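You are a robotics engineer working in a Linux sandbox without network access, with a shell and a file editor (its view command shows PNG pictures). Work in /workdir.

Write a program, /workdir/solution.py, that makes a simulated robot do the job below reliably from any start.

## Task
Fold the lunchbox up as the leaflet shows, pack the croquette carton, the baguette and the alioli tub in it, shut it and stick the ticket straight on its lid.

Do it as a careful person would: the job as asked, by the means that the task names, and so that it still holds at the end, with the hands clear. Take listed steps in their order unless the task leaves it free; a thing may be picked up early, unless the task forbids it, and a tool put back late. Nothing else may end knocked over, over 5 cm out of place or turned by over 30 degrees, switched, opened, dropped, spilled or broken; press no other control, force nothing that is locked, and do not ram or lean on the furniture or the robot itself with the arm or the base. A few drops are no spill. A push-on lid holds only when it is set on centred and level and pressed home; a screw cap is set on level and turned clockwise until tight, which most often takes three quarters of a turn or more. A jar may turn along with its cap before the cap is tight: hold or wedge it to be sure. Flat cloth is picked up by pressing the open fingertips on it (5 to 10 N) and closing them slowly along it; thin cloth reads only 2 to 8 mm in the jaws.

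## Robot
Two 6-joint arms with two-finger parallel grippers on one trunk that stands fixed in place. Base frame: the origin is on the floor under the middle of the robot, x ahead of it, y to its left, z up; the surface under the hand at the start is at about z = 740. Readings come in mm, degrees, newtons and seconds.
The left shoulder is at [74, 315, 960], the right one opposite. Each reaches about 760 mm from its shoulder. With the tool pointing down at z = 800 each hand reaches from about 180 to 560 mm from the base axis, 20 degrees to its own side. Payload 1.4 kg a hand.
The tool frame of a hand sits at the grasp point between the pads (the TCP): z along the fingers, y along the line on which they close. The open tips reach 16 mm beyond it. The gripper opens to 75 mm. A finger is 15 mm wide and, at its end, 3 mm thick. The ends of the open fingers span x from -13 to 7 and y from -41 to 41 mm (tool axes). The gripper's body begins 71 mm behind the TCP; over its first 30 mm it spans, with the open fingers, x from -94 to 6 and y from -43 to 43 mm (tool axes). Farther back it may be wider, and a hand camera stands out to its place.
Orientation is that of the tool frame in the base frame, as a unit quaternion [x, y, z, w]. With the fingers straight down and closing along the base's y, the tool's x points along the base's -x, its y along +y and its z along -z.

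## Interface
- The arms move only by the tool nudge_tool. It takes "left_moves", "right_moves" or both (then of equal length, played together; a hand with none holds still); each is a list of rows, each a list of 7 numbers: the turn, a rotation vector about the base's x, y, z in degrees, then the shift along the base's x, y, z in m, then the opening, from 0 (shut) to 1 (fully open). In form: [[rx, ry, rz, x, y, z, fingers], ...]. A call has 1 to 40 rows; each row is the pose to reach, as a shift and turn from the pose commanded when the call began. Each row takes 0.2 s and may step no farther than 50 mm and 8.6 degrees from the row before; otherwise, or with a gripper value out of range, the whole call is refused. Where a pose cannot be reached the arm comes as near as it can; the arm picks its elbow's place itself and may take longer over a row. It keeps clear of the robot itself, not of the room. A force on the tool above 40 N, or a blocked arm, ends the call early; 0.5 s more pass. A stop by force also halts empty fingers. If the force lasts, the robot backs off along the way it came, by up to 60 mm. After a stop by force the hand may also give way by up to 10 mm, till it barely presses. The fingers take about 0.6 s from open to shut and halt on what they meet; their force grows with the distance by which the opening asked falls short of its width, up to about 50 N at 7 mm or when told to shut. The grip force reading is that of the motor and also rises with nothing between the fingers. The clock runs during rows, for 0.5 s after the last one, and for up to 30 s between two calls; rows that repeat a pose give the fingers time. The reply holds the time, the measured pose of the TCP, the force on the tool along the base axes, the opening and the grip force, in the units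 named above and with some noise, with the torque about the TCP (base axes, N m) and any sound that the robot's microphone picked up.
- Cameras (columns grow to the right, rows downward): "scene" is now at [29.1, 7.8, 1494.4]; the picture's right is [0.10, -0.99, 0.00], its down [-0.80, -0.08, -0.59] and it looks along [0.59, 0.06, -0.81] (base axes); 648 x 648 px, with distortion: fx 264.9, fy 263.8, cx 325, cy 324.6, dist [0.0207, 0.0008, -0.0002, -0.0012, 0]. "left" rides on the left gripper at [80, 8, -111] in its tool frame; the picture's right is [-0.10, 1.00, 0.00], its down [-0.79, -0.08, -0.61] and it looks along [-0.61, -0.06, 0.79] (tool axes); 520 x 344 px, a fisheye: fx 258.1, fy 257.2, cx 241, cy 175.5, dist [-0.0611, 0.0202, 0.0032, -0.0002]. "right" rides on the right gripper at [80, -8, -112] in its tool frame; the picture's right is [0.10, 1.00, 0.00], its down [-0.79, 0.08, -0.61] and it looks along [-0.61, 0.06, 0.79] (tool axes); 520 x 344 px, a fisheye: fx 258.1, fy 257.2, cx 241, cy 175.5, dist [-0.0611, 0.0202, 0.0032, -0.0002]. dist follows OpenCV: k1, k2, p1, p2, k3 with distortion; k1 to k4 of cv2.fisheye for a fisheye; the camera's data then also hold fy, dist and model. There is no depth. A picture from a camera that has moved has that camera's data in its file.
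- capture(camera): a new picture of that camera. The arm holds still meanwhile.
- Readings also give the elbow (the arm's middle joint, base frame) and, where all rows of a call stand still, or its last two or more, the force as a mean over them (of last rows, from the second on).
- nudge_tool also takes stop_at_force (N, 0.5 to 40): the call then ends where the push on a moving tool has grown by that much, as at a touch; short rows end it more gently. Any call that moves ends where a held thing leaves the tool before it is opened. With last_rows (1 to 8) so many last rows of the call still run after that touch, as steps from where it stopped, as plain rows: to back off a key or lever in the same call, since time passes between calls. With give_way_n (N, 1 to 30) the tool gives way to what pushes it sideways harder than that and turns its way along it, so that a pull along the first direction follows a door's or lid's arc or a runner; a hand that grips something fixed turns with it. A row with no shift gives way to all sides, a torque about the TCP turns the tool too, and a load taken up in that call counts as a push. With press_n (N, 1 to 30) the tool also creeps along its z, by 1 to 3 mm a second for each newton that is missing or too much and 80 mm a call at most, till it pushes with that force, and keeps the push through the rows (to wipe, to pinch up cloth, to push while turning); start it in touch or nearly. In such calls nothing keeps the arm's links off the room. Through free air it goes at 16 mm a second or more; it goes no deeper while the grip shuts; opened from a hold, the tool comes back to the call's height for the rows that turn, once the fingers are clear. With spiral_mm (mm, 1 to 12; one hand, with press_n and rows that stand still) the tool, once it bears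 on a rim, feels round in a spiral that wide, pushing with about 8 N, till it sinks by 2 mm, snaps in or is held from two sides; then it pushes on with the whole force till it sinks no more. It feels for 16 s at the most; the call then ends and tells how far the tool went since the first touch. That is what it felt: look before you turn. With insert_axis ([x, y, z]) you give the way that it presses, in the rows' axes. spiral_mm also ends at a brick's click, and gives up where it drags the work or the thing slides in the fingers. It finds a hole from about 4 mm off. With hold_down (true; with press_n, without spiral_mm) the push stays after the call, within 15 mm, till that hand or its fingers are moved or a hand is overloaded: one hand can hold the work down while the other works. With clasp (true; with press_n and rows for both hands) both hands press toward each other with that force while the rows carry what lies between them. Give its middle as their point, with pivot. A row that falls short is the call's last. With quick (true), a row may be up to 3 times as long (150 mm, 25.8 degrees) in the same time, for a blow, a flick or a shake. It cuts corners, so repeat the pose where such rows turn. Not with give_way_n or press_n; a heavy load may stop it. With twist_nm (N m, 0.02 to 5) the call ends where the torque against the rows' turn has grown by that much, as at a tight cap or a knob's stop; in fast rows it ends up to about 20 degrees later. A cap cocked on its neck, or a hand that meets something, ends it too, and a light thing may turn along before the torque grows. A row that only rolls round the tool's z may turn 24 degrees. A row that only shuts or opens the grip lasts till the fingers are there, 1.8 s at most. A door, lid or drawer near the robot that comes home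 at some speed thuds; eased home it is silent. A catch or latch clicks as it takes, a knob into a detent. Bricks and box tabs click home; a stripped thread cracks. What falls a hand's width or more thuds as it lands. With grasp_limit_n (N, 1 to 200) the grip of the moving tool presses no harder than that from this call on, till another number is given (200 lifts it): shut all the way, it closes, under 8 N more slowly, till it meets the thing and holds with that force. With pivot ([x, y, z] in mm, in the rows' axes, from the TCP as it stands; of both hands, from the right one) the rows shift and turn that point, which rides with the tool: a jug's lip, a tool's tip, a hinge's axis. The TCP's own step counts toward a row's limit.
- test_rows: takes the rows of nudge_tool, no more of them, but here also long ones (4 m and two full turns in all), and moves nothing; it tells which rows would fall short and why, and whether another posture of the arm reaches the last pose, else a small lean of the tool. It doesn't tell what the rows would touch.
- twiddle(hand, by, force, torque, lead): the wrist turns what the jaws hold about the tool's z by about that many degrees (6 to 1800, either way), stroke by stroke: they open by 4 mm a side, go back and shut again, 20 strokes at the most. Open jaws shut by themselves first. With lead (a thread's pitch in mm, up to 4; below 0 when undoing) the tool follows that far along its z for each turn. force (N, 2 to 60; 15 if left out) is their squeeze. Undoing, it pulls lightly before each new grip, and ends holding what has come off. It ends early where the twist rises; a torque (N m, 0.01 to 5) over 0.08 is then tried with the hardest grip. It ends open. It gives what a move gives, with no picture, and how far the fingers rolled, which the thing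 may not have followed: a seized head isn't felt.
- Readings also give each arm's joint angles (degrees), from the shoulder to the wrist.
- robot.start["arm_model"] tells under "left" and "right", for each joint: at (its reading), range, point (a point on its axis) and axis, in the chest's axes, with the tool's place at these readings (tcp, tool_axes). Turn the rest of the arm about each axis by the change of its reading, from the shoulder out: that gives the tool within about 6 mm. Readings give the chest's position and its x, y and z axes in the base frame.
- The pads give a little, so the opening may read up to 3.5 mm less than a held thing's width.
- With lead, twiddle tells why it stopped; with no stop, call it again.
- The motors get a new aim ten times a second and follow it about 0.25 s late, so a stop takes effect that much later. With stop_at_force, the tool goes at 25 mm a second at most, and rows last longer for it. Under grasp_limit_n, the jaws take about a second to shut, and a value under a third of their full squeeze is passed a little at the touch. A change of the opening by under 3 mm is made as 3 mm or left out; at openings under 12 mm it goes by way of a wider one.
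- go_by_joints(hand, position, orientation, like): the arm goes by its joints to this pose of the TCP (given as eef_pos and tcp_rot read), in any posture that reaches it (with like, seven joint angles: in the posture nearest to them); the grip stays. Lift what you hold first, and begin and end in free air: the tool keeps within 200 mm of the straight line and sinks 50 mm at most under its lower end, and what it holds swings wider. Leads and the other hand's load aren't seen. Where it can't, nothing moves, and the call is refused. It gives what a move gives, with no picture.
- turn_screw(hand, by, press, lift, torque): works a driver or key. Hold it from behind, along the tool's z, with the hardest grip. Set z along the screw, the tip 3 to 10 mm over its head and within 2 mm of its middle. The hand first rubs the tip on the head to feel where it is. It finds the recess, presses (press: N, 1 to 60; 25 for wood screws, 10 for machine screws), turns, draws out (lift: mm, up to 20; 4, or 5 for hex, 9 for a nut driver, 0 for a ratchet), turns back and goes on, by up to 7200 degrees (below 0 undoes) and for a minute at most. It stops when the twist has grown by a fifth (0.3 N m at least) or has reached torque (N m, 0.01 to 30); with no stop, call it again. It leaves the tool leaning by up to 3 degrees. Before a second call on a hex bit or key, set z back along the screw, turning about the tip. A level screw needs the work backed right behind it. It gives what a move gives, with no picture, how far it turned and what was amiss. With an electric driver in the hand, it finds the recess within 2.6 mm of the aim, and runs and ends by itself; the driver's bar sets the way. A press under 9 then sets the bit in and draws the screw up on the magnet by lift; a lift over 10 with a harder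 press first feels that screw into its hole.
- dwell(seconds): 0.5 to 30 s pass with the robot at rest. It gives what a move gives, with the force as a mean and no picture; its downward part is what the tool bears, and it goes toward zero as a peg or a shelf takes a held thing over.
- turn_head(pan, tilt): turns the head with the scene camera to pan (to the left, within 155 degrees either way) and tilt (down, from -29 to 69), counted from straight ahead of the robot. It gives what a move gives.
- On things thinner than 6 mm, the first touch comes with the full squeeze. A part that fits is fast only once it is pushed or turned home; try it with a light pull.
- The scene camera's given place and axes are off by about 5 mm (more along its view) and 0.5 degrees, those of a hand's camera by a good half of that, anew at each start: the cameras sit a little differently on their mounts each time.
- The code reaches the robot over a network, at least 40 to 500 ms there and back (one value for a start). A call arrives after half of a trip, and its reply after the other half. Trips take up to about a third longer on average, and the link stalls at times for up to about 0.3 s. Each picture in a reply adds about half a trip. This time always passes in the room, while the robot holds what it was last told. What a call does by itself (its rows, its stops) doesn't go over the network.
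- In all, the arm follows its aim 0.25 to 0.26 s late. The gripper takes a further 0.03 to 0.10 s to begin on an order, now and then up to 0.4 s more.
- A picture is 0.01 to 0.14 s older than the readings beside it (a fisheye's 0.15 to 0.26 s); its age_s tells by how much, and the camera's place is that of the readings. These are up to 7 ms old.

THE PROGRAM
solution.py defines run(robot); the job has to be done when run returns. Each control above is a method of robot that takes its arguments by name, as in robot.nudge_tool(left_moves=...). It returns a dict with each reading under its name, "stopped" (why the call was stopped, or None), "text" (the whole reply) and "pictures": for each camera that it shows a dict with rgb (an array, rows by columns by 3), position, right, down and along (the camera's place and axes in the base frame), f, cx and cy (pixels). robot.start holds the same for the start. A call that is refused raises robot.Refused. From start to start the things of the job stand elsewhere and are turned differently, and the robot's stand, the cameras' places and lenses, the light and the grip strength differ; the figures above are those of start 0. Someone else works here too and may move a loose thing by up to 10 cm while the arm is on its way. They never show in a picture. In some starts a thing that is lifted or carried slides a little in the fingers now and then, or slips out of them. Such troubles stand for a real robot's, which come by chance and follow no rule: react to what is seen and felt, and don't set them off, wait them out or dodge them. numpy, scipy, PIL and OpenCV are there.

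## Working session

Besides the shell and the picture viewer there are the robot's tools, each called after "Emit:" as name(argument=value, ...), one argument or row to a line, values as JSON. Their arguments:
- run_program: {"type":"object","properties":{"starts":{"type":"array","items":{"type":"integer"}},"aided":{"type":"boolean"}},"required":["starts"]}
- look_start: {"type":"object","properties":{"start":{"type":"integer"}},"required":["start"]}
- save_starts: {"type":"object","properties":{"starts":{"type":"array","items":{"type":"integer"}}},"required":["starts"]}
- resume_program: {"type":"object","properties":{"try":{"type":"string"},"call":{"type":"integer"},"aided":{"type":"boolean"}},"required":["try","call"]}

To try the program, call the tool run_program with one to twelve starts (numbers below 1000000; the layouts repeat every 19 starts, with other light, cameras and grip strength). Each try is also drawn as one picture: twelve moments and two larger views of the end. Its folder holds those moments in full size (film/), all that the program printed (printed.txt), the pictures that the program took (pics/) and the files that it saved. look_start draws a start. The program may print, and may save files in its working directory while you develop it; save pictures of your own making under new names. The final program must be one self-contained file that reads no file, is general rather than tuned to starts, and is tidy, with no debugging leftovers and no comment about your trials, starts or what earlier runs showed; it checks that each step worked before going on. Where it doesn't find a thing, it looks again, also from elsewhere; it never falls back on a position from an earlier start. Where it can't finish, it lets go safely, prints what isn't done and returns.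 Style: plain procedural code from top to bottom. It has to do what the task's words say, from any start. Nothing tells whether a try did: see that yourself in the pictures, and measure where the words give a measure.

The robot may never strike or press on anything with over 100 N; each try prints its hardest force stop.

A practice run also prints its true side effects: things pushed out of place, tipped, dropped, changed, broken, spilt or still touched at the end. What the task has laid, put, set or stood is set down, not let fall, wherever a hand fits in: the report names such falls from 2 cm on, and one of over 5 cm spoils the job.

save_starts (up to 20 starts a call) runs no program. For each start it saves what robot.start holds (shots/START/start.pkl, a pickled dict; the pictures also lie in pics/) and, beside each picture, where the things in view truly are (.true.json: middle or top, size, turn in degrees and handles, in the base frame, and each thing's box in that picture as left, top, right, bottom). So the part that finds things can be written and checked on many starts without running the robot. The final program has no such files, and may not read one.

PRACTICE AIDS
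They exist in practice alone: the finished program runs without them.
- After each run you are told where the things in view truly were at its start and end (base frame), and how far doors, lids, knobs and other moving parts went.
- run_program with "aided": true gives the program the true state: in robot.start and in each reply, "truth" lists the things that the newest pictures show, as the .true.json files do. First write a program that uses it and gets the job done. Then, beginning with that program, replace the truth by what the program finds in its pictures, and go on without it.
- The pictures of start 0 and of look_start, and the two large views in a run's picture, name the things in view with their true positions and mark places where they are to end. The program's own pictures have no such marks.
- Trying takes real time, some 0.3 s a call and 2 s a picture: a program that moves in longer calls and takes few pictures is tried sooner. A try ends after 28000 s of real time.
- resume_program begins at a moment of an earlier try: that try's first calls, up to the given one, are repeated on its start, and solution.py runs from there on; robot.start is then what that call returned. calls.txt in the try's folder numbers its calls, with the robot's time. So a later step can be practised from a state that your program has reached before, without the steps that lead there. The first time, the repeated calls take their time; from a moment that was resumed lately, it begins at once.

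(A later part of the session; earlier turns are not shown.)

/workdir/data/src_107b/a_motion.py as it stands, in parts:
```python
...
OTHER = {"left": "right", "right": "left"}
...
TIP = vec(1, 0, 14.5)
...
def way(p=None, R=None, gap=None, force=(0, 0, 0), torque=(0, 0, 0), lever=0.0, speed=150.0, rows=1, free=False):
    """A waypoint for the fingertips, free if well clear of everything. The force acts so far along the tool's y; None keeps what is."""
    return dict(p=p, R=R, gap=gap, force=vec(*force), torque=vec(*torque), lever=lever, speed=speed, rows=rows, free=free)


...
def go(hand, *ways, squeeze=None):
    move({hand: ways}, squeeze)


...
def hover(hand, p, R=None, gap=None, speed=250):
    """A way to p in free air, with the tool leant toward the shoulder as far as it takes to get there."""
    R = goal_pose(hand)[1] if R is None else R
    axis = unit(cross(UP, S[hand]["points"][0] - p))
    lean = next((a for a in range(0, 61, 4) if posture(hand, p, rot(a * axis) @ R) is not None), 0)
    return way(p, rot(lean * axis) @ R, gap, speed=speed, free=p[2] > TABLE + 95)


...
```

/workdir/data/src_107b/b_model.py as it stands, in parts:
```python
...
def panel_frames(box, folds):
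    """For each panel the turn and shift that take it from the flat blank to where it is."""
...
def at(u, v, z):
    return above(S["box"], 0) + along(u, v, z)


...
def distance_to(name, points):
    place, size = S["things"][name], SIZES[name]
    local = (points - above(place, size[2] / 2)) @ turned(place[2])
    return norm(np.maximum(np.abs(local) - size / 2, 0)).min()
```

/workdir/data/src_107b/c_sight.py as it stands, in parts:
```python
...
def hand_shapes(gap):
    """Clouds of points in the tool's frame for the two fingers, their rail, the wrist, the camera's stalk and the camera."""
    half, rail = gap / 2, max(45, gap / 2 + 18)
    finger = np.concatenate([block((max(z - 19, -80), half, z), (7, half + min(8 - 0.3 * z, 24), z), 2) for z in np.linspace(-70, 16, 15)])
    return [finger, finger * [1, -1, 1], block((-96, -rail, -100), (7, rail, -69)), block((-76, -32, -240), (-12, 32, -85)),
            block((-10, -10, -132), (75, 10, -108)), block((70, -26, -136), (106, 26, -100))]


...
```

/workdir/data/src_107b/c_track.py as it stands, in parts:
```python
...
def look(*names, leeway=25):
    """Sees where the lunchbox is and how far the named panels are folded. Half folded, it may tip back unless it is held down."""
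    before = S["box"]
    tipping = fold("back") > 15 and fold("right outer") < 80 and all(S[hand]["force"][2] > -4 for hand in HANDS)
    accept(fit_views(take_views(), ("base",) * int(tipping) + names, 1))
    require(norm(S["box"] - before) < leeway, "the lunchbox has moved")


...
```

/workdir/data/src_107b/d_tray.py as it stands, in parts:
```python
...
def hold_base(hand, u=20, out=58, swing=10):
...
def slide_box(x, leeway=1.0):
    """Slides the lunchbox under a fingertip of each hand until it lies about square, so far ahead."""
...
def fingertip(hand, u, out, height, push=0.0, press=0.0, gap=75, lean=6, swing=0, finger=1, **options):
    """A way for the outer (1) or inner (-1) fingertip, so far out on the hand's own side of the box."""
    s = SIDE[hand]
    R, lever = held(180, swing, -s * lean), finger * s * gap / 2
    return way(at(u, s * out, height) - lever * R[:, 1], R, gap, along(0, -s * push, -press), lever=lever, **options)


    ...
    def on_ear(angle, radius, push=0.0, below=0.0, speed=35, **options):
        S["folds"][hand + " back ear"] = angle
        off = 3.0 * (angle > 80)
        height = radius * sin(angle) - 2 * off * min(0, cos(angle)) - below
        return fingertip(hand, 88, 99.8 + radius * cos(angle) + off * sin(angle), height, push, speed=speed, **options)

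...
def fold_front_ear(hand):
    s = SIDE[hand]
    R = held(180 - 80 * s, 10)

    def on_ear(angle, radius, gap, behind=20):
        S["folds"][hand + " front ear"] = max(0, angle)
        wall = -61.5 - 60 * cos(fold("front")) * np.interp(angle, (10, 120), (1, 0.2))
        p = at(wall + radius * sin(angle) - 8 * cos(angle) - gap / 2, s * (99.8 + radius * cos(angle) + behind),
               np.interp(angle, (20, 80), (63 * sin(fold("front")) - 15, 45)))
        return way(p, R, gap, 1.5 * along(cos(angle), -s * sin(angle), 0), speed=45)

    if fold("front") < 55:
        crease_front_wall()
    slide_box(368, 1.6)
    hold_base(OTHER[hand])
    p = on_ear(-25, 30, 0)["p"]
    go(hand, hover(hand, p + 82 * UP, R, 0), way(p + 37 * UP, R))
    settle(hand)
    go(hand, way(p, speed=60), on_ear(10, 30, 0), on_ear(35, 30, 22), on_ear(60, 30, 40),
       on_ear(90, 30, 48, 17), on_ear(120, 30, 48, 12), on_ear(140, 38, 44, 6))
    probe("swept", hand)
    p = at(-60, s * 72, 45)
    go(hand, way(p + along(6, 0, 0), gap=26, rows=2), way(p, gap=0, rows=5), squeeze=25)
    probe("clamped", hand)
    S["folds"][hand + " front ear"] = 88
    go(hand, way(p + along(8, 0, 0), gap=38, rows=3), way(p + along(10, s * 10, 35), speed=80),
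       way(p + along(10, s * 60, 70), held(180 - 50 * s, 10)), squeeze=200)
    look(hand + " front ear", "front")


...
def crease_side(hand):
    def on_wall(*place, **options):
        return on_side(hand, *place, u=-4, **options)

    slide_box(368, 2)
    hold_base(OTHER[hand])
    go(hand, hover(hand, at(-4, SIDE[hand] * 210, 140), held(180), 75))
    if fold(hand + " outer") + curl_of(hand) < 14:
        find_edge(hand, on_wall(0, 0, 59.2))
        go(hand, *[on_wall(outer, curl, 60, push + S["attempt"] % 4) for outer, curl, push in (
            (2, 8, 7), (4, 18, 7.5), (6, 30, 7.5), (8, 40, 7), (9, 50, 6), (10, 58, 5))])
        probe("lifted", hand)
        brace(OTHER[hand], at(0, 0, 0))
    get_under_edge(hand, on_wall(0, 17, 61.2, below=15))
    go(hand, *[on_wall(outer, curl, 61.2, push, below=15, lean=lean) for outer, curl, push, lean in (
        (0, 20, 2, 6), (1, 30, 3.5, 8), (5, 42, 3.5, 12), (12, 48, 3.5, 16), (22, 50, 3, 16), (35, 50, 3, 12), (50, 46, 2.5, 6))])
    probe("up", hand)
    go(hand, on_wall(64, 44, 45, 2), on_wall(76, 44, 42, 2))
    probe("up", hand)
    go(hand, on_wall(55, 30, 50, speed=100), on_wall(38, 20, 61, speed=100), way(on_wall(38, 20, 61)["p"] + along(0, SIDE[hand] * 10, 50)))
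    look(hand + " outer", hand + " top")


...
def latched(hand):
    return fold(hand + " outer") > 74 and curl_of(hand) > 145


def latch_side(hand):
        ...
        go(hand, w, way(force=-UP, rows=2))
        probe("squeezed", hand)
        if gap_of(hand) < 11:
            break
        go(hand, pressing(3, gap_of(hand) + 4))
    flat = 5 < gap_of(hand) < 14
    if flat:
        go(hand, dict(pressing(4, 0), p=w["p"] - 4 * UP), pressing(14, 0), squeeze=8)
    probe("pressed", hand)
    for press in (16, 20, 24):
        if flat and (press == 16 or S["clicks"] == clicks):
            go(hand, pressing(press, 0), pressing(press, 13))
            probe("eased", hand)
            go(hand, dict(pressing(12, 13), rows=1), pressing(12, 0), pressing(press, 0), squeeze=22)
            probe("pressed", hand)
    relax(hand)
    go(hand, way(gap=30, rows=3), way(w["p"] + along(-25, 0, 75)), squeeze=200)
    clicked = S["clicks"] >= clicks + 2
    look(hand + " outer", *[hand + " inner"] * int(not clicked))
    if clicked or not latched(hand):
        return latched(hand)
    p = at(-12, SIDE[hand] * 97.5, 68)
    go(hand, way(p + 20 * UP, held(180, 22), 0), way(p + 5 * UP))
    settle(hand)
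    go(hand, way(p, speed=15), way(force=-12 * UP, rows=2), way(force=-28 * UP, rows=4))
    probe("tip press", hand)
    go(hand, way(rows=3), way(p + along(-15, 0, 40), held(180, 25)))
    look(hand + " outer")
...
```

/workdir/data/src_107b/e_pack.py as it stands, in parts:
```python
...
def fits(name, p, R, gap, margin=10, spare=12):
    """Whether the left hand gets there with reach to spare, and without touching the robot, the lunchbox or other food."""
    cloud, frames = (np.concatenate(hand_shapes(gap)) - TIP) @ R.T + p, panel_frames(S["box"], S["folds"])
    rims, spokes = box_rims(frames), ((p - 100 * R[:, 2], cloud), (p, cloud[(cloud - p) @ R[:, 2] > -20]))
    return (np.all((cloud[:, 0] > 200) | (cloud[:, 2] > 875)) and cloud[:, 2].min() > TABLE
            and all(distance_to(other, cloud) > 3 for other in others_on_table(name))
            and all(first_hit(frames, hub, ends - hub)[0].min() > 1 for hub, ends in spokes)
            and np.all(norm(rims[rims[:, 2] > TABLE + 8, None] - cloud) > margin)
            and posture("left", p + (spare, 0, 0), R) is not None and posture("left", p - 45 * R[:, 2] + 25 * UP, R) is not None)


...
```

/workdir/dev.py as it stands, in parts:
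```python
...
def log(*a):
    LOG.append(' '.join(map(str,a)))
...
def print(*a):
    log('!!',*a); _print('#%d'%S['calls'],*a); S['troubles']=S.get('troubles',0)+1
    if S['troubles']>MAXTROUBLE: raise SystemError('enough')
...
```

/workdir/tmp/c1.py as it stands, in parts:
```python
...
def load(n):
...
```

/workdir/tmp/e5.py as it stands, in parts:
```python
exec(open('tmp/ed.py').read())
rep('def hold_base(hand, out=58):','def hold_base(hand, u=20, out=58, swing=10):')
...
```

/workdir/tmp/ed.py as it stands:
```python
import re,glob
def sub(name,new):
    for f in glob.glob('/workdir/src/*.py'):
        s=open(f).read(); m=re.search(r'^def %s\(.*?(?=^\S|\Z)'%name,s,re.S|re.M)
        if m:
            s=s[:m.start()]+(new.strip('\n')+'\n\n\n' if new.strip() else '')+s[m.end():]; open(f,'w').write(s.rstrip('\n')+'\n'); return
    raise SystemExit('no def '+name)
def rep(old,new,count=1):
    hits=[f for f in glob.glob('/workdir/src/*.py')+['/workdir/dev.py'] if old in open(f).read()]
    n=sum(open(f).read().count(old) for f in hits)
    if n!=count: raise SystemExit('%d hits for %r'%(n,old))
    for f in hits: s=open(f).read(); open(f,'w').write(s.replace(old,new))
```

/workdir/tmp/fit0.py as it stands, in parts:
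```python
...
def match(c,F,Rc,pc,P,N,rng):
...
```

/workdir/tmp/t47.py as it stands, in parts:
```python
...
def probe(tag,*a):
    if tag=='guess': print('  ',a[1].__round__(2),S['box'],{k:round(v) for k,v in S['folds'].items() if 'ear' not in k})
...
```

View /workdir/runs/108_start154/film.png

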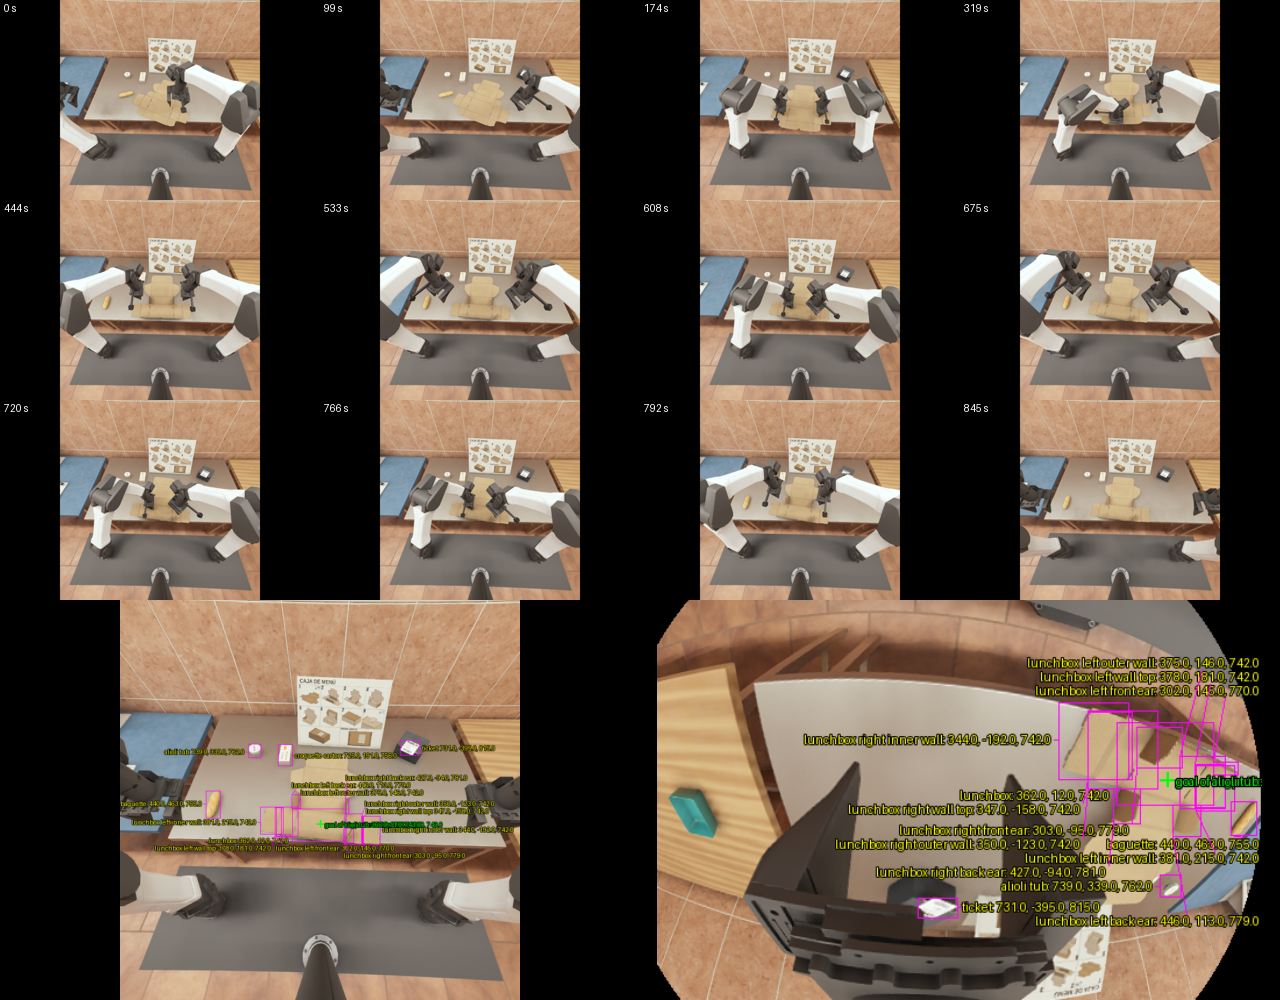

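```bash
cd /workdir && sed -n '310,317p' runs/108_start154/calls.txt | cut -c1-260; grep -n "t7[12][0-9]\|t76[0-9]\|t60[0-9]" runs/108_start154/log.txt | cut -c1-150; python3 - <<'E'
import cv2,numpy as np,pickle
ims=[cv2.imread('runs/108_start154/film/'+f) for f in ('06_608s.png','08_720s.png','09_766s.png')]
print(ims[0].shape)
h,w=ims[0].shape[:2]
cv2.imwrite('tmp/a.png',np.hstack([cv2.resize(i[int(h*.3):int(h*.66),int(w*.33):int(w*.72)],None,fx=2.2*648/w,fy=2.2*648/w,interpolation=cv2.INTER_CUBIC) for i in ims]))
np.set_printoptions(precision=1,suppress=True,linewidth=200)
import glob
for f in sorted(glob.glob('runs/108_*/ckpt_4.pkl')):
    S=pickle.load(open(f,'rb')); print(f[5:17],S['station'],'R',S['right']['calibration'][[3,4,5,9,10,11,15,16,17]],'L',S['left']['calibration'][[3,4,5,9,10,11,15,16,17]])
E
```

```text
310 452.1 s nudge_tool
311 455.8 s nudge_tool
312 456.7 s nudge_tool
313 457.6 s nudge_tool
314 458.5 s nudge_tool
315 462.8 s nudge_tool
316 464.9 s nudge_tool
317 467.9 s nudge_tool
107:  swept     #405 t602 r [ -74 -110   46] e [-16.9 -33.5   1.5] r8 F [-2 -9  7] g 43.9 | [-1.1  2.  -1.3] back=29 front=63 LBE=74 RFE=95
108:  clamped   #406 t604 r [ -86 -107   52] e [-26.4 -34.8   6.5] r9 F [-1 -2  6] g 0.0 | [-1.3  2.  -1.5] back=29 front=71 LBE=74 RFE=94
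126:  swept     #479 t713 r [ -70 -111   50] e [-13.  -34.4   4.5] r7 F [ -2 -10  11] g 43.9 | [-3.2  3.3 -2.4] back=30 front=70 LBE=74 RFE=81
127:  clamped   #480 t716 r [ -81 -104   52] e [-21.2 -32.1   7.5] r8 F [-1 -4  7] g 0.0 | [-3.6  3.9 -2.7] back=30 front=80 LBE=74
134:  swept     #509 t760 r [ -76 -108   46] e [-19.5 -31.7   1.1] r8 F [-3 -9  4] g 43.9 | [-0.3  2.  -1. ] back=30 front=61 LBE=72 RFE=98
135:  clamped   #510 t762 r [ -86 -106   52] e [-26.  -33.6   6.7] r9 F [-1 -3  8] g 2.1 | [-0.7  2.2 -1.3] back=30 front=71 LBE=72 RFE=121
(400, 640, 3)
108_start143 [2.7 0.  0. ] R [ 1.6 -0.1 -1.5 -2.3  1.6  1.1 13.6  2.1 -1.7] L [ 0.6 -0.1  4.3 -1.5 -2.1  1.6  9.9  3.   0.1]
108_start144 [-1.1  0.   0. ] R [ 1.9  1.7 -3.2  0.5  0.8 -1.2 12.7  8.6 -1.5] L [-1.7  0.4  0.8  2.6  0.4 -5.4 -1.3  2.6  1.8]
108_start145 [0.5 0.  0. ] R [-2.6  1.3  1.6  3.1 -0.2 -5.  -7.  10.1  2.7] L [ 1.6  1.1  0.  -1.  -0.7 -4.5 11.6  8.6  0.6]
108_start146 [-3.3  0.   0. ] R [ 2.5 -0.7 -0.9 -0.8  0.1 -1.8 16.7  2.5 -0.7] L [-1.5  0.   0.1 -2.2  2.5  2.8 -6.1 -1.1  2.2]
108_start147 [2.2 0.  0. ] R [-1.9 -2.6 -0.9  0.5 -0.9 -7.  -4.2  9.2  2.2] L [-0.3  0.6 -4.9 -2.  -1.   0.7  9.3  5.5  1.3]
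108_start148 [-3.  0.  0.] R [ 2.2 -0.3  1.   1.3 -0.3 -5.1 12.2 -3.9 -0.6] L [-0.6 -0.8  0.4  0.1  0.4  0.2  0.1 -2.1  0.6]
108_start149 [-5.  0.  0.] R [ 0.6 -1.7  3.   0.7 -0.8  1.7 -3.1 -3.9  0.2] L [ 3.5 -2.4  0.8  0.3  1.9 -4.4 12.7  0.6 -1.6]
108_start150 [-5.  0.  0.] R [ 0.4  0.2  2.4 -3.9 -1.2  0.9  0.3 -1.9  0.2] L [ 1.5 -2.8  2.1 -1.1  2.1 -3.1 -0.9  4.2 -2.5]
108_start151 [-4.5  0.   0. ] R [-0.  -0.5 -0.7 -1.3 -1.3 -5.  -1.3  4.  -0.2] L [-2.6  0.9  3.8 -1.6 -0.8 -1.1 -7.3  2.8  3.9]
108_start152 [ 8.7 40.   0. ] R [ 4.2 -0.1  2.4 -2.  -0.7 -3.6 31.5  4.9 -1.5] L [ 0.9 -0.2  1.4 -2.7 -0.7 -0.7 15.5  4.8 -0.9]
108_start154 [-1.9  0.   0. ] R [-1.3 -0.1  0.7  2.9  1.1 -1.2 -5.5  2.4  1.8] L [ 0.9 -0.9 -0.9  0.6 -1.3 -1.3  5.3 -0.4 -1.3]
108_start158 [-5.  0.  0.] R [ 1.9 -1.6  3.1 -0.8 -2.9  0.7  6.2 -8.7 -3. ] L [ 0.   2.3  3.9 -4.7  1.5  2.3 -3.  -5.1  2.9]
```

View /workdir/tmp/a.png

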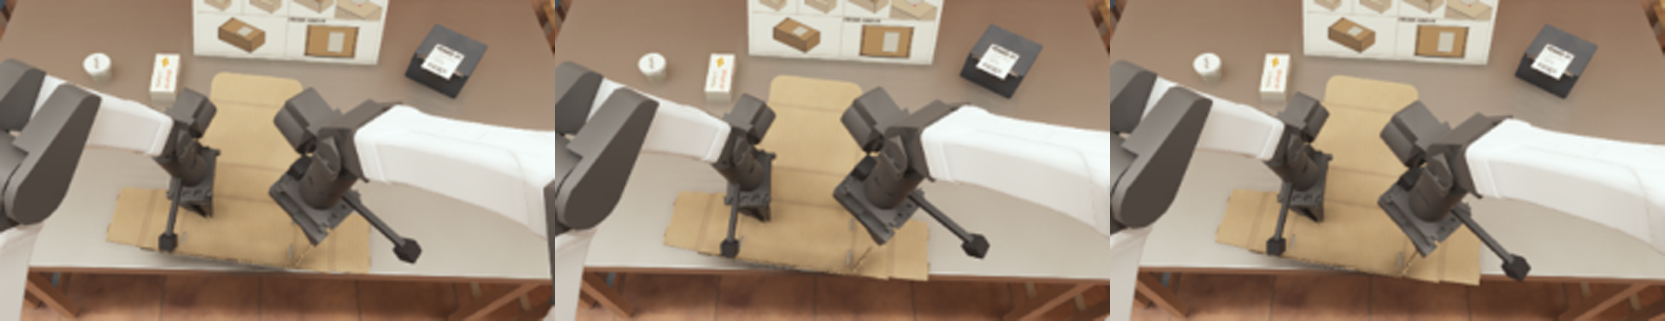

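```bash
cd /workdir && sed -n 70,118p src/b_model.py; cat tmp/dry2.py; cat tmp/t46.py
```

```text
def first_hit(frames, eye, directions):
    """How far each ray from the eye goes before it meets a panel, and that panel's number."""
    depth, panel = np.full(len(directions), np.inf), np.full(len(directions), -1)
    for number, (R, t) in enumerate(frames):
        origin, d = (eye - t) @ R, directions @ R
        reach = (1.5 - origin[2]) / (d[:, 2] + 1e-12)
        cell = np.clip((origin[:2] + reach[:, None] * d[:, :2] + 320) * 2 + 0.5, 0, 1279).astype(int)
        hit = (CHART[cell[:, 1], cell[:, 0]] == number) & (reach > 0) & (reach < depth)
        depth[hit], panel[hit] = reach[hit], number
    return depth, panel


def along(*direction):
    return turned(S["box"][2]) @ vec(*direction)


def at(u, v, z):
    return above(S["box"], 0) + along(u, v, z)


def in_box(p):
    return (p - at(0, 0, 0)) @ turned(S["box"][2])


def held(camera, swing=0.0, tilt=0.0):
    return attitude(S["box"][2] + camera, swing, tilt)


def fold(name):
    return S["folds"].get(name, 0.0)


def curl_of(hand):
    return fold(hand + " top") + fold(hand + " inner")


# ---------------------------------------------------------------- the other things
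# Each is kept as its middle's x and y and the heading of its length.

SIZES = {"baguette": vec(129, 41, 31), "croquette carton": vec(110, 52, 32), "alioli tub": vec(56, 56, 43),
         "ticket": vec(80, 60, 75), "feeder": vec(118, 120, 75)}


def distance_to(name, points):
    place, size = S["things"][name], SIZES[name]
    local = (points - above(place, size[2] / 2)) @ turned(place[2])
    return norm(np.maximum(np.abs(local) - size / 2, 0)).min()
# python3 tmp/dry2.py LAYOUTS CAL [limit] : offline reach / clearance check
import pickle,types,glob,sys
from scipy.spatial import cKDTree
L2={'__name__':'x'}; exec(open('tmp/lay2.py').read(),L2)
for f in sorted(glob.glob('src/*.py')): exec(compile(open(f).read(),f,'exec'))
A=np.array; np.set_printoptions(precision=1,suppress=True,linewidth=200)
src=open('tmp/v1/dry.py').read(); exec(src[src.index('def hand_points'):src.index('REPORT={}')])
import functools; hand_points=functools.lru_cache(None)(hand_points)
REPORT={}; QR={}; PANELCHECK='-p' in sys.argv
def note(key,d,*info):
    if d<REPORT.get(key,(1e9,))[0]: REPORT[key]=(d,info)
def check_row(st,folds,moving):
    C={}
    for h,(q,gap,aim) in st.items():
        p,R=true_chain(h,q)[:2]; P,L=hand_points(round(gap),h); W=P@R.T+p; tip=in_box(p).round(); C[h]=(W,L,tip)
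        if h not in moving: continue
        lo,hi=QR.get(h,(q,q)); QR[h]=(np.minimum(lo,q),np.maximum(hi,q))
        pc,Rc=chain(h,aim)[:2]; Wc=(P+TIP)@Rc.T+pc
        d=np.hypot(np.maximum(Wc[:,0]-160,0),np.maximum(np.maximum(780-Wc[:,2],Wc[:,2]-865),0)); i=d.argmin(); note((h,'PLATE'),d[i]-12,L[i],tip)
        m=L!='tip'; i=np.where(m)[0][W[m,2].argmin()]; note((h,'table'),W[i,2]-740+5,L[i],tip)
        for n in S['things']:
            if n not in S['packed'] and n!='ticket': 
                m2=(L!='tip')&(L!='finger') if n==S.get('target') else L!=''
                note((h,n),distance_to(n,W[m2]),tip)
        if PANELCHECK:
            for (n,Pn),(R,t) in zip(PANELS.items(),panel_frames(S['box'],folds)):
                d=slab_dist((W[m]-t)@R,A(Pn[3])); i=d.argmin(); note((h,n),d[i],L[m][i],tip)
    if norm(C['left'][2]-C['right'][2])<400:
        d,i=cKDTree(C['left'][0]).query(C['right'][0]); j=d.argmin(); note(('both','HANDS'),d[j],C['right'][1][j],C['left'][1][i[j]],C['left'][2],C['right'][2])
        note(('both','LIMIT'),arm_gap(st['left'][2],st['right'][2])-10,C['left'][2],C['right'][2])
_way=way
def way(*a,**k):
    w=_way(*a,**k); w['folds']=dict(S['folds']); return w
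def move(ways,squeeze=None):
    rows={}; S['braced']={}
    for h,ws in ways.items():
        rows[h]=[]; prev=dict(S['shown'])
        for w in ws:
            st=trace(h,[w]); aims=compensate(h,st)
            if w['p'] is not None: note((h,'MISS'),9-norm(true_chain(h,st[-1][0])[0]-w['p']),in_box(w['p']).round())
            for k,s in enumerate(st): rows[h].append((s[0],s[1],aims[k][0],{n:prev.get(n,0)+(v-prev.get(n,0))*(k+1)/len(st) for n,v in w['folds'].items()}))
            S[h].update(goal=st[-1][0],q=st[-1][0],gap=st[-1][1],force=st[-1][2],aim=aims[-1][0]); prev=w['folds']
    n=max(len(r) for r in rows.values()); S['t']+=0.2*n+0.9
    for i in range(n):
        f=max(rows.values(),key=len)[i][3]
        check_row({h:(rows[h][min(i,len(rows[h])-1)][:3] if h in rows else (S[h]['q'],S[h]['gap'],S[h]['aim'])) for h in HANDS},f,rows)
    S['shown']=f
def settle(*a,**k): S['t']+=1.5
def relax(h): S[h]['force']=np.zeros(6)
def probe(tag,*a):
    if tag=='dragged':
        p=S['things'][S['target']]; g,R=goal_pose('left'); NOTES.append('drag %s %s'%(S['target'][:3],p.round().astype(int))); p[:2]=(g+10*unit(R[:,2]*[1,1,0]))[:2]
    if tag=='down' and goal_pose('left')[0][1]>200: NOTES.append('%s sw%d>%s'%(S['left']['load'][:3],S['left']['swing'],goal_pose('left')[0][:2].round().astype(int)))
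def look(*a,**k): pass
def spot(hand,name): S['target']=name
def ticket_in_hand(): return 0,0
def aim_anew(h): pass
def take(r): pass
def find_things(*a): park(*HANDS)
def gap_of(h):
    import inspect; f=inspect.currentframe().f_back.f_code.co_name
    return dict(grip_card=2,hold_walls=2,pinch_front_wall=68,crease_front_wall=50,latch_side=8,holds=45,set_down=45,crease_tuck=2).get(f,S[h]['gap'])
CALS={(int(f.split('start')[1].split('/')[0]),h):c[h]['calibration'] for f in glob.glob('runs/0[89]*/ckpt_3.pkl')+glob.glob('runs/1*/ckpt_3.pkl') for c in [pickle.load(open(f,'rb'))] for h in HANDS}
def dry(n,cal,lim,only=None,jig=None):
    global NOTES
    S.clear(); setup(types.SimpleNamespace(start=pickle.load(open(f'shots/{cal%19}/start.pkl','rb')),dwell=lambda **k:None))
    for h in HANDS: S[h]['calibration']=CALS[cal,h]
    T=L2['things'](n); S.update(box=vec(*T['lunchbox']['centre'][:2],T['lunchbox']['yaw']+90),shown={},t=0,attempt=0)
    for k in SIZES: t=T['label feeder' if k=='feeder' else k]; S['things'][k]=vec(*t['centre'][:2],t['yaw']+90*(k in('ticket','feeder')))
    if jig: jig()
    park(*HANDS); REPORT.clear()
    for i,(task,step,args,done) in list(enumerate(STEPS))[3:]:
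        NOTES=[]
        if only and i not in only:
            if i==13: S['folds']={k:90 for k in PANELS if k not in('base','lid','tuck') and 'wing' not in k}; S['box']=vec(398+S['station'][0],0,0); S['shown']=dict(S['folds'])
            if i==19: S['folds']={k:90 for k in PANELS if k!='base'}
            continue
        try: step(*args)
        except Trouble as e: NOTES.append('TROUBLE %s'%e)
        if i in(14,15,16): S['packed'].append(args[0]); S['left']['load']=None
        if i==6: S['folds']['back']=35
        if i==7: S['folds']['front']=71
        out=NOTES+['%s %s %.0f %s'%(k[0][0],k[1],d,' '.join(map(str,info))) for k,(d,info) in REPORT.items() if d<lim]
        if out: print(f'L{n} s{i} t{S["t"]:.0f}',' | '.join(out))
        REPORT.clear(); QR.clear()
if __name__=='__main__':
    for n in eval(sys.argv[1]): dry(n,int(sys.argv[2]),float(sys.argv[3]),eval(sys.argv[4]) if len(sys.argv)>4 and sys.argv[4]!='-p' else None)
import sys; sys.argv=['x','-p']
__name__='x'; exec(open('tmp/dry2.py').read())
def st():
    S['folds'].update(F); S['shown']=dict(S['folds']); S['attempt']=1; S['packed']=list(FOODS); S['box']=vec(*BOX); FN()
STEPS[18]=('x',st,[],None)
for FN,F in ((square_tray,{'lid':0}),(square_tray,{'lid':11,'tuck':75,'left wing':80,'right wing':80}),(crease_lid_flaps,{'lid':0})):
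  for cal,BOX in ((134,(428,-10,14)),(55,(372,0,-8))): dry(9,cal,5,[18],lambda:S.update(station=vec(0,0,0)))
D=pickle.load(open('runs/106_start126/data.pkl','rb'))
for dx in (0,14):
    S.update(pickle.loads(pickle.dumps(D['events'][35]['after']))); S.update(shown=dict(S['folds']),t=0); REPORT.clear(); S['box'][0]+=dx
    hold_walls(); print(S['right']['lag'],[(k,round(v[0]),*v[1]) for k,v in REPORT.items() if v[0]<8])
```

```bash
cd /workdir && python3 tmp/lg.py '108_start150' 7 70 | cut -c1-170 | grep -v "tipped" ; python3 tmp/lg.py '108_start*' 17 3 'wing 25|wing 50|wing 155' | cut -c1-120
```

```text
## 108_start150
===== 7 crease the front wall #198
pinched #207 l [-93,84,-1]e[-3,0,-3] r0F[-2,1,22] g 67.9 |
look e16 #215 [395,-3,-1] moved [4,0,-1] q0.84 | ERR [0,0,0]
pinched #224 l [-93,84,0]e[-4,0,-2] r0F[-1,0,21] g 68.2 | [-1,0,0]
look e17 #232 [398,-1,-2] moved [2,2,-1] q0.84 | ERR [0,0,0] back34
pinched #240 l [-94,85,0]e[-4,1,-2] r1F[-2,1,21] g 67.9 | [-1,0,0]
look e18 #248 [397,-1,-2] moved [-1,0,0] q0.82 | ERR [0,0,0] front-4 front.
pinched #256 l [-93,83,-1]e[-3,-1,-3] r0F[-1,-1,20] g 68.2 | front6 back.
look e19 #264 [405,0,-4] moved [8,1,-2] q0.84 | ERR [0,0,0] front-4 front.
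pinched #273 l [-93,84,-1]e[-4,0,-3] r1F[-2,0,21] g 69.8 | [-1,0,0] front5 back.
look e20 #281 [412,-1,-6] moved [7,0,-2] q0.81 | ERR [0,0,0] front-5 front.
look e21 #286 [412,0,-6] q0.89 | ERR [0,0,0] front2
slid #290 l [-9,133,3]e[4,-1,0] r1F[5,1,9] g 0.0 r [-12,-139,2]e[-1,0,-1] r0F[2,2,10] g 0.0 | [8,0,-4]
look e22 #295 [403,-1,-3] moved [8,-1,-3] q0.88 | ERR [0,-1,0]
pinched #304 l [-95,85,-1]e[-6,1,-3] r1F[-2,0,21] g 65.1 | front6 back.
look e23 #312 [406,-1,-4] moved [2,-1,0] q0.86 | ERR [1,0,0] back32 front8
pinched #321 l [-92,83,0]e[-4,-1,-3] r0F[-1,-1,20] g 69.4 | [-1,0,0] back.
look e24 #330 [407,-1,-4] moved [2,0,0] q0.86 | ERR [0,0,0] front20
pinched #339 l [-90,81,0]e[-4,-3,-3] r1F[-2,1,22] g 67.5 | back.
look e25 #348 [408,-2,-4] moved [1,-1,0] q0.87 | ERR [0,0,0] front36
!! crease the front wall: it did not take
guess #361 0.0976471 0.8852005532503457 |
survey e26 #361 [408,-2,-4] q0.89 | ERR [0,0,0]
look e27 #366 [408,-2,-4] q0.91 | ERR [0,0,0]
anchored #367 r [-6,-85,2]e[-4,-5,-3] r1F[0,1,20] g 9.8 | front33
pinched #375 l [-84,81,0]e[-1,-3,-3] r0F[-3,1,19] g 50.3 | front43
over #380 l [-57,83,2]e[3,1,-7] r7F[-8,-4,21] g 4.7 | front123
look e28 #386 [407,-2,-4] moved [-1,0,0] q0.79 | ERR [-1,-1,0] back32 front70 RFE.
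## 108_start143
wing 25 #652 r [46,-126,131]e[-2,1,-1] r1F[6,-2,1] g 0.0 | [-1,1,-2] LW4 RW19
wing 50 #654 r [42,-119,131]e[-2,-2,-1] r2F[2,-3,-1] g 17.6 | [-2,2,-3] RW44
wing 155 #663 r [54,-62,130]e[0,-2,-2] r1F[-2,-4,-1] g 18.9 | [-1,-1,0] RW155 LW.
## 108_start144
wing 25 #795 r [47,-126,131]e[-1,1,-1] r1F[7,0,0] g 0.0 | [-1,2,-2] LW3 RW19
wing 50 #797 r [43,-120,131]e[-1,-3,-1] r1F[4,-3,-1] g 17.4 | [-2,2,-2] RW43
wing 155 #806 r [55,-65,130]e[1,-5,-2] r1F[-2,-2,2] g 18.8 | [1,0,0] RW154 LW.
## 108_start145
wing 25 #844 r [46,-126,132]e[-2,0,0] r1F[6,-1,1] g 0.0 | [-1,2,-2] LW3 RW19
wing 50 #846 r [42,-118,132]e[-2,-1,0] r1F[4,-3,0] g 17.6 | [-1,2,-2] RW48
wing 155 #855 r [54,-64,128]e[0,-4,-4] r1F[-3,-3,1] g 18.9 | [2,1,0] RW152 LW.
## 108_start146
wing 25 #744 r [47,-125,131]e[-1,2,-1] r1F[4,0,-1] g 0.0 | [-1,2,-2] LW3 RW20
wing 50 #746 r [43,-120,132]e[-1,-3,0] r1F[4,-4,0] g 17.6 | [-1,3,-2] RW43
wing 155 #755 r [56,-63,130]e[2,-3,-2] r2F[-1,-2,0] g 16.3 | [2,1,0] RW158 LW.
## 108_start147
wing 25 #694 r [46,-125,131]e[-1,2,-1] r1F[6,-1,-1] g 0.0 | [-2,3,-1] LW2 RW19
wing 50 #696 r [42,-119,131]e[-2,-2,-1] r2F[5,-3,0] g 17.6 | [-3,3,-2] RW44
wing 155 #705 r [55,-62,129]e[1,-2,-3] r2F[-3,-1,1] g 19.2 | [-2,1,0] RW158 LW.
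## 108_start148
wing 25 #727 r [46,-126,131]e[-1,1,-1] r1F[7,-1,1] g 0.0 | [-1,1,-2] LW2 RW21
wing 50 #729 r [42,-119,131]e[-2,-2,-1] r1F[3,-1,-1] g 17.6 | [-2,1,-2] RW46
wing 155 #738 r [55,-64,129]e[1,-4,-4] r2F[-2,-1,0] g 18.4 | [0,0,-1] RW156 LW.
## 108_start149
wing 25 #747 r [48,-126,131]e[0,1,-1] r1F[7,-1,-2] g 0.0 | [2,1,-2] LW4 RW20
wing 50 #749 r [40,-117,131]e[-4,0,-1] r1F[4,-2,-2] g 17.6 | [1,2,-2] RW52
wing 155 #758 r [57,-68,130]e[3,-8,-2] r1F[-3,-3,1] g 16.3 | [3,-1,0] RW155 LW.
## 108_start150
wing 25 #810 r [46,-126,131]e[-1,0,-1] r1F[4,-1,-2] g 0.0 | [-2,1,-2] LW3 RW21
wing 50 #812 r [40,-117,132]e[-4,0,0] r2F[4,-3,0] g 17.6 | [-3,1,-2] RW53
wing 155 #821 r [55,-65,128]e[1,-5,-4] r1F[-3,-3,1] g 16.8 | [0,-1,0] RW157 LW.
## 108_start151
wing 25 #755 r [46,-127,132]e[-2,0,0] r1F[5,-1,0] g 0.0 | [-2,1,-2] LW3 RW18
wing 50 #757 r [39,-115,132]e[-5,2,0] r2F[3,-3,0] g 17.7 | [-3,1,-2] RW54
wing 155 #766 r [54,-65,129]e[0,-6,-3] r1F[-2,-3,0] g 16.6 | [0,-1,0] RW156 LW.
## 108_start152
wing 25 #906 r [47,-126,132]e[-1,1,0] r2F[6,-2,-2] g 0.0 | [-2,1,-2] LW3 RI100 RT80 RW18
wing 50 #908 r [42,-119,132]e[-2,-2,0] r2F[4,-3,-2] g 17.6 | [-2,2,-2] RW43
wing 155 #917 r [53,-64,128]e[-1,-4,-4] r1F[-2,-2,1] g 18.8 | [-1,-1,0] RW153 LW.
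## 108_start154
## 108_start158
wing 25 #792 r [47,-126,133]e[0,1,1] r1F[5,-1,-1] g 0.0 | [0,0,-2] LW3 RW21
wing 50 #794 r [41,-117,132]e[-3,0,0] r1F[4,-4,-1] g 17.7 | [-1,0,-2] RW52
wing 155 #803 r [54,-65,128]e[0,-5,-4] r2F[-2,-3,1] g 16.9 | [1,-1,0] RW157 LW.
```

```bash
cd /workdir && for d in runs/10[0678]_*; do n=$(awk '/===== 7 /{f=1} /===== 8 /{f=0} f' $d/log.txt | grep -c pinched); echo -n "${d:5}:$n "; done | sed 's/_start/_/g'; echo; python3 tmp/lg.py '108_start150' 7 24 'pinched|tipped' | cut -c1-170; python3 tmp/lg.py '108_start14[34]' 7 3 'pinched|tipped' | cut -c1-170; awk '/===== 7 /{f=1} /===== 8 /{f=0} f' runs/108_start150/log.txt | sed -n 2,4p
```

```text
100_112:6 100_113:4 100_114:4 100_115:5 100_116:4 100_117:4 100_118:4 100_119:4 100_120:5 100_121:5 100_122:3 100_123:6 106_124:5 106_125:7 106_126:5 106_127:4 106_128:4 106_129:9 106_130:5 106_131:7 106_132:5 106_133:5 106_134:5 106_135:4 107_126:5 107_132:4 107_134:5 107_136:5 107_137:4 107_138:5 107_139:5 107_140:4 107_141:5 107_142:4 108_143:4 108_144:5 108_145:8 108_146:4 108_147:4 108_148:4 108_149:4 108_150:9 108_151:3 108_152:7 108_154:4 108_158:5 
## 108_start150
pinched #207 l [-93,84,-1]e[-3,0,-3] r0F[-2,1,22] g 67.9 |
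tipped #208 l [-86,83,5]e[5,-1,-4] r1F[1,0,16] g 47.2 | back37
tipped #209 l [-74,82,6]e[5,-2,-7] r1F[-1,1,18] g 25.4 | [-1,0,0]
pinched #224 l [-93,84,0]e[-4,0,-2] r0F[-1,0,21] g 68.2 | [-1,0,0]
tipped #225 l [-84,83,5]e[7,-2,-5] r1F[-1,1,17] g 44.5 | [-1,-1,0]
tipped #226 l [-70,82,3]e[8,-2,-9] r2F[-3,1,18] g 13.7 | [-2,-1,0]
pinched #240 l [-94,85,0]e[-4,1,-2] r1F[-2,1,21] g 67.9 | [-1,0,0]
tipped #241 l [-91,85,7]e[1,1,-3] r1F[-4,0,19] g 67.5 | [-1,0,0] front13
tipped #242 l [-81,85,10]e[8,0,-7] r2F[-1,1,16] g 48.4 | [-2,0,0] back34 front6
pinched #256 l [-93,83,-1]e[-3,-1,-3] r0F[-1,-1,20] g 68.2 | back.
tipped #257 l [-91,81,6]e[0,-2,-3] r1F[0,-1,17] g 56.2 | [1,0,0] back34
tipped #258 l [-78,81,7]e[5,-2,-8] r1F[-3,0,18] g 32.0 | [0,-1,0]
pinched #273 l [-93,84,-1]e[-4,0,-3] r1F[-2,0,21] g 69.8 | [-1,0,0] back.
tipped #274 l [-92,83,7]e[0,-1,-3] r0F[-2,1,19] g 64.7 | back33 front14
tipped #275 l [-76,81,5]e[11,-3,-12] r2F[0,1,16] g 22.2 | [-1,0,0] front6
pinched #304 l [-95,85,-1]e[-6,1,-3] r1F[-2,0,21] g 65.1 | back.
tipped #305 l [-92,85,7]e[0,0,-3] r1F[-4,1,19] g 64.7 | front19
tipped #306 l [-89,84,13]e[0,-1,-3] r0F[-3,1,18] g 59.3 | [1,0,0] front27
pinched #321 l [-92,83,0]e[-4,-1,-3] r0F[-1,-1,20] g 69.4 | [-1,0,0] front10
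tipped #322 l [-91,83,7]e[0,0,-3] r0F[-3,0,19] g 66.7 | [-1,0,0] front21
tipped #323 l [-88,83,14]e[0,0,-4] r1F[-4,1,19] g 62.8 | back33 front34
tipped #324 l [-83,83,19]e[-1,0,-4] r1F[-4,1,20] g 58.9 | front47
pinched #339 l [-90,81,0]e[-4,-3,-3] r1F[-2,1,22] g 67.5 | front20 back.
tipped #340 l [-89,80,7]e[-2,-2,-3] r1F[-2,0,19] g 60.5 | [1,-1,0] front32
## 108_start143
pinched #159 l [-92,84,0]e[-3,0,-2] r0F[-1,2,21] g 69.0 | [-1,0,0]
tipped #160 l [-90,84,7]e[1,0,-2] r1F[-4,1,18] g 68.4 | [-1,0,0] front14
tipped #161 l [-86,83,14]e[2,0,-3] r2F[-3,2,21] g 67.4 | [-1,0,0] back38 front28
## 108_start144
pinched #253 l [-91,85,0]e[-2,1,-2] r0F[-2,0,22] g 68.3 |
tipped #254 l [-90,84,8]e[0,0,-2] r1F[-4,1,20] g 67.8 | front13
tipped #255 l [-86,84,15]e[2,-1,-2] r1F[-4,1,20] g 66.9 | back37 front28
  pinched   #207 t306 l [-93  84  -1] e [-3.3  0.3 -2.7] r0 F [-2  1 22] g 67.9 | [ 0.1  0.5 -0.1] 
  tipped    #208 t308 l [-86  83   5] e [ 4.7 -1.1 -4.3] r1 F [ 1  0 16] g 47.2 | [ 0.1 -0.2  0. ] back=37
  tipped    #209 t310 l [-74  82   6] e [ 5.1 -2.1 -6.9] r1 F [-1  1 18] g 25.4 | [-0.9 -0.2  0. ] back=37
```

```bash
cd /workdir && python3 - <<'E'
import glob,re
rows=[]
for f in sorted(glob.glob('runs/09[4-9]_*/log.txt')+glob.glob('runs/10*/log.txt')):
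    t=open(f).read()
    for st,k in ((12,'RT'),(13,'LT')):
        m=re.search(r'===== %d .*?(?====== %d |\Z)'%(st,st+1),t,re.S)
        if not m: continue
        s=m.group(0); L=s.split('\n')
        seq=''; 
        for l in L:
            if 'click' in l: seq+='c'*l.count('click')
            elif l.startswith('  eased'): seq+='e'
            elif l.startswith('  squeezed'): seq+='s'
            elif 'tip press' in l: seq+='T'
            elif 'sprang' in l: seq+='!'
        sq=[re.findall(k+r'=(-?\d+)',l) for l in L if l.startswith('  squeezed')]
        later=[re.findall(k+r'=(-?\d+)',l.split('|')[-1]) for l in t[m.end():].split('\n') if re.match(r'  (wing|push|lid|above|down|rolled)',l)]
        later=[x[0] for x in later if x]
        rows.append((seq,f[5:8]+'_'+f.split('start')[1][:-8],k,sq[-1] if sq else '',later[-1] if later else '90'))
from collections import defaultdict
d=defaultdict(list)
for r in rows: d[r[0]].append(r[1:])
for k,v in d.items():
    print(k,len(v),' '.join('%s%s:%s>%s'%(a[4:],b[0],c[0] if c else '90',e) for a,b,c,e in v if e!='90' or len(v)<12))
E
```

```text
ccseT 9 20R:84>93 22L:82>94 23L:81>94 26L:81>93 30L:80>93 106R:80>93 108L:81>93 109R:81>93 111L:82>94
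scceT 34 21R:74>92 21L:69>93 22R:72>93 23R:72>92 24L:68>93 25R:72>93 26R:70>93 27R:74>93 27L:70>94 30R:75>93 32R:72>93 32L:69>93 33R:75>93 33L:71>93 100R:70>93 101R:75>92 101L:70>93 102R:75>93 102L:75>93 103R:73>92 104L:75>93 106L:68>93 107R:74>93 107L:70>94 109L:70>92 110R:72>93 110L:73>94
seecceT 1 24R:69>93
sscceT 1 25L:71>94
scce!s!sT 1 103L:90>93
scce 57 
ccse 23 123L:80>95 132R:80>95
secce 3 114L:69>90 121L:69>90 152R:57>79
seecce 2 115L:69>90 117R:70>90
sscce 1 119L:69>90
 1 126R:90>90
```

```bash
cd /workdir && grep -n "def hand_shapes" -A12 src/*.py | cut -c1-170 && python3 - <<'E'
exec(open('tmp/ed.py').read())
rep('''    go(hand, way(p, speed=60), on_ear(10, 30, 0), on_ear(35, 30, 22), on_ear(60, 30, 40),
       on_ear(90, 30, 48, 17), on_ear(120, 30, 48, 12), on_ear(140, 38, 44, 6))''',
'''    wide = 60 + 7 * (S["attempt"] % 3)
    go(hand, way(p, speed=60), on_ear(10, 30, 0), on_ear(35, 30, 26), on_ear(60, 30, wide - 8),
       on_ear(90, 30, wide, 17), on_ear(120, 30, wide - 4, 12), on_ear(140, 38, 46, 6))''')
rep('''    probe("pressed", hand)
    for press in (16, 20, 24):''','''    probe("pressed", hand)
    home_at_once = S["clicks"] >= clicks + 2
    for press in (16, 20, 24):''')
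rep('''    clicked = S["clicks"] >= clicks + 2
    look(hand + " outer", *[hand + " inner"] * int(not clicked))
    if clicked or not latched(hand):''','''    look(hand + " outer", *[hand + " inner"] * int(S["clicks"] < clicks + 2))
    if home_at_once or not latched(hand):''')
rep('''    cloud, frames = (np.concatenate(hand_shapes(gap)) - TIP) @ R.T + p, panel_frames(S["box"], S["folds"])''',
'''    cloud, frames = hand_cloud(p, R, gap), panel_frames(S["box"], S["folds"])''')
rep('''    slide_box(368, 2)
    hold_base(OTHER[hand])
    go(hand, hover(hand, at(-4,''','''    slide_box(368, 2)
    beside = fingertip(hand, -4, 245, 0)
    if distance_to("feeder", hand_cloud(beside["p"], beside["R"], 75)) < 12:
        slide_box(347)
    hold_base(OTHER[hand])
    go(hand, hover(hand, at(-4,''')
E
```

```text
src/c_sight.py:35:def hand_shapes(gap):
src/c_sight.py-36-    """Clouds of points in the tool's frame for the two fingers, their rail, the wrist, the camera's stalk and the camera."""
src/c_sight.py-37-    half, rail = gap / 2, max(45, gap / 2 + 18)
src/c_sight.py-38-    finger = np.concatenate([block((max(z - 19, -80), half, z), (7, half + min(8 - 0.3 * z, 24), z), 2) for z in np.linspace(-70, 16, 15)])
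src/c_sight.py-39-    return [finger, finger * [1, -1, 1], block((-96, -rail, -100), (7, rail, -69)), block((-76, -32, -240), (-12, 32, -85)),
src/c_sight.py-40-            block((-10, -10, -132), (75, 10, -108)), block((70, -26, -136), (106, 26, -100))]
src/c_sight.py-41-
src/c_sight.py-42-
src/c_sight.py-43-def robot_parts(camera):
src/c_sight.py-44-    """Clouds of points whose hulls cover the robot."""
src/c_sight.py-45-    parts = []
src/c_sight.py-46-    for hand in HANDS:
src/c_sight.py-47-        p, R, joints, axes = true_chain(hand, S[hand]["q"])
```

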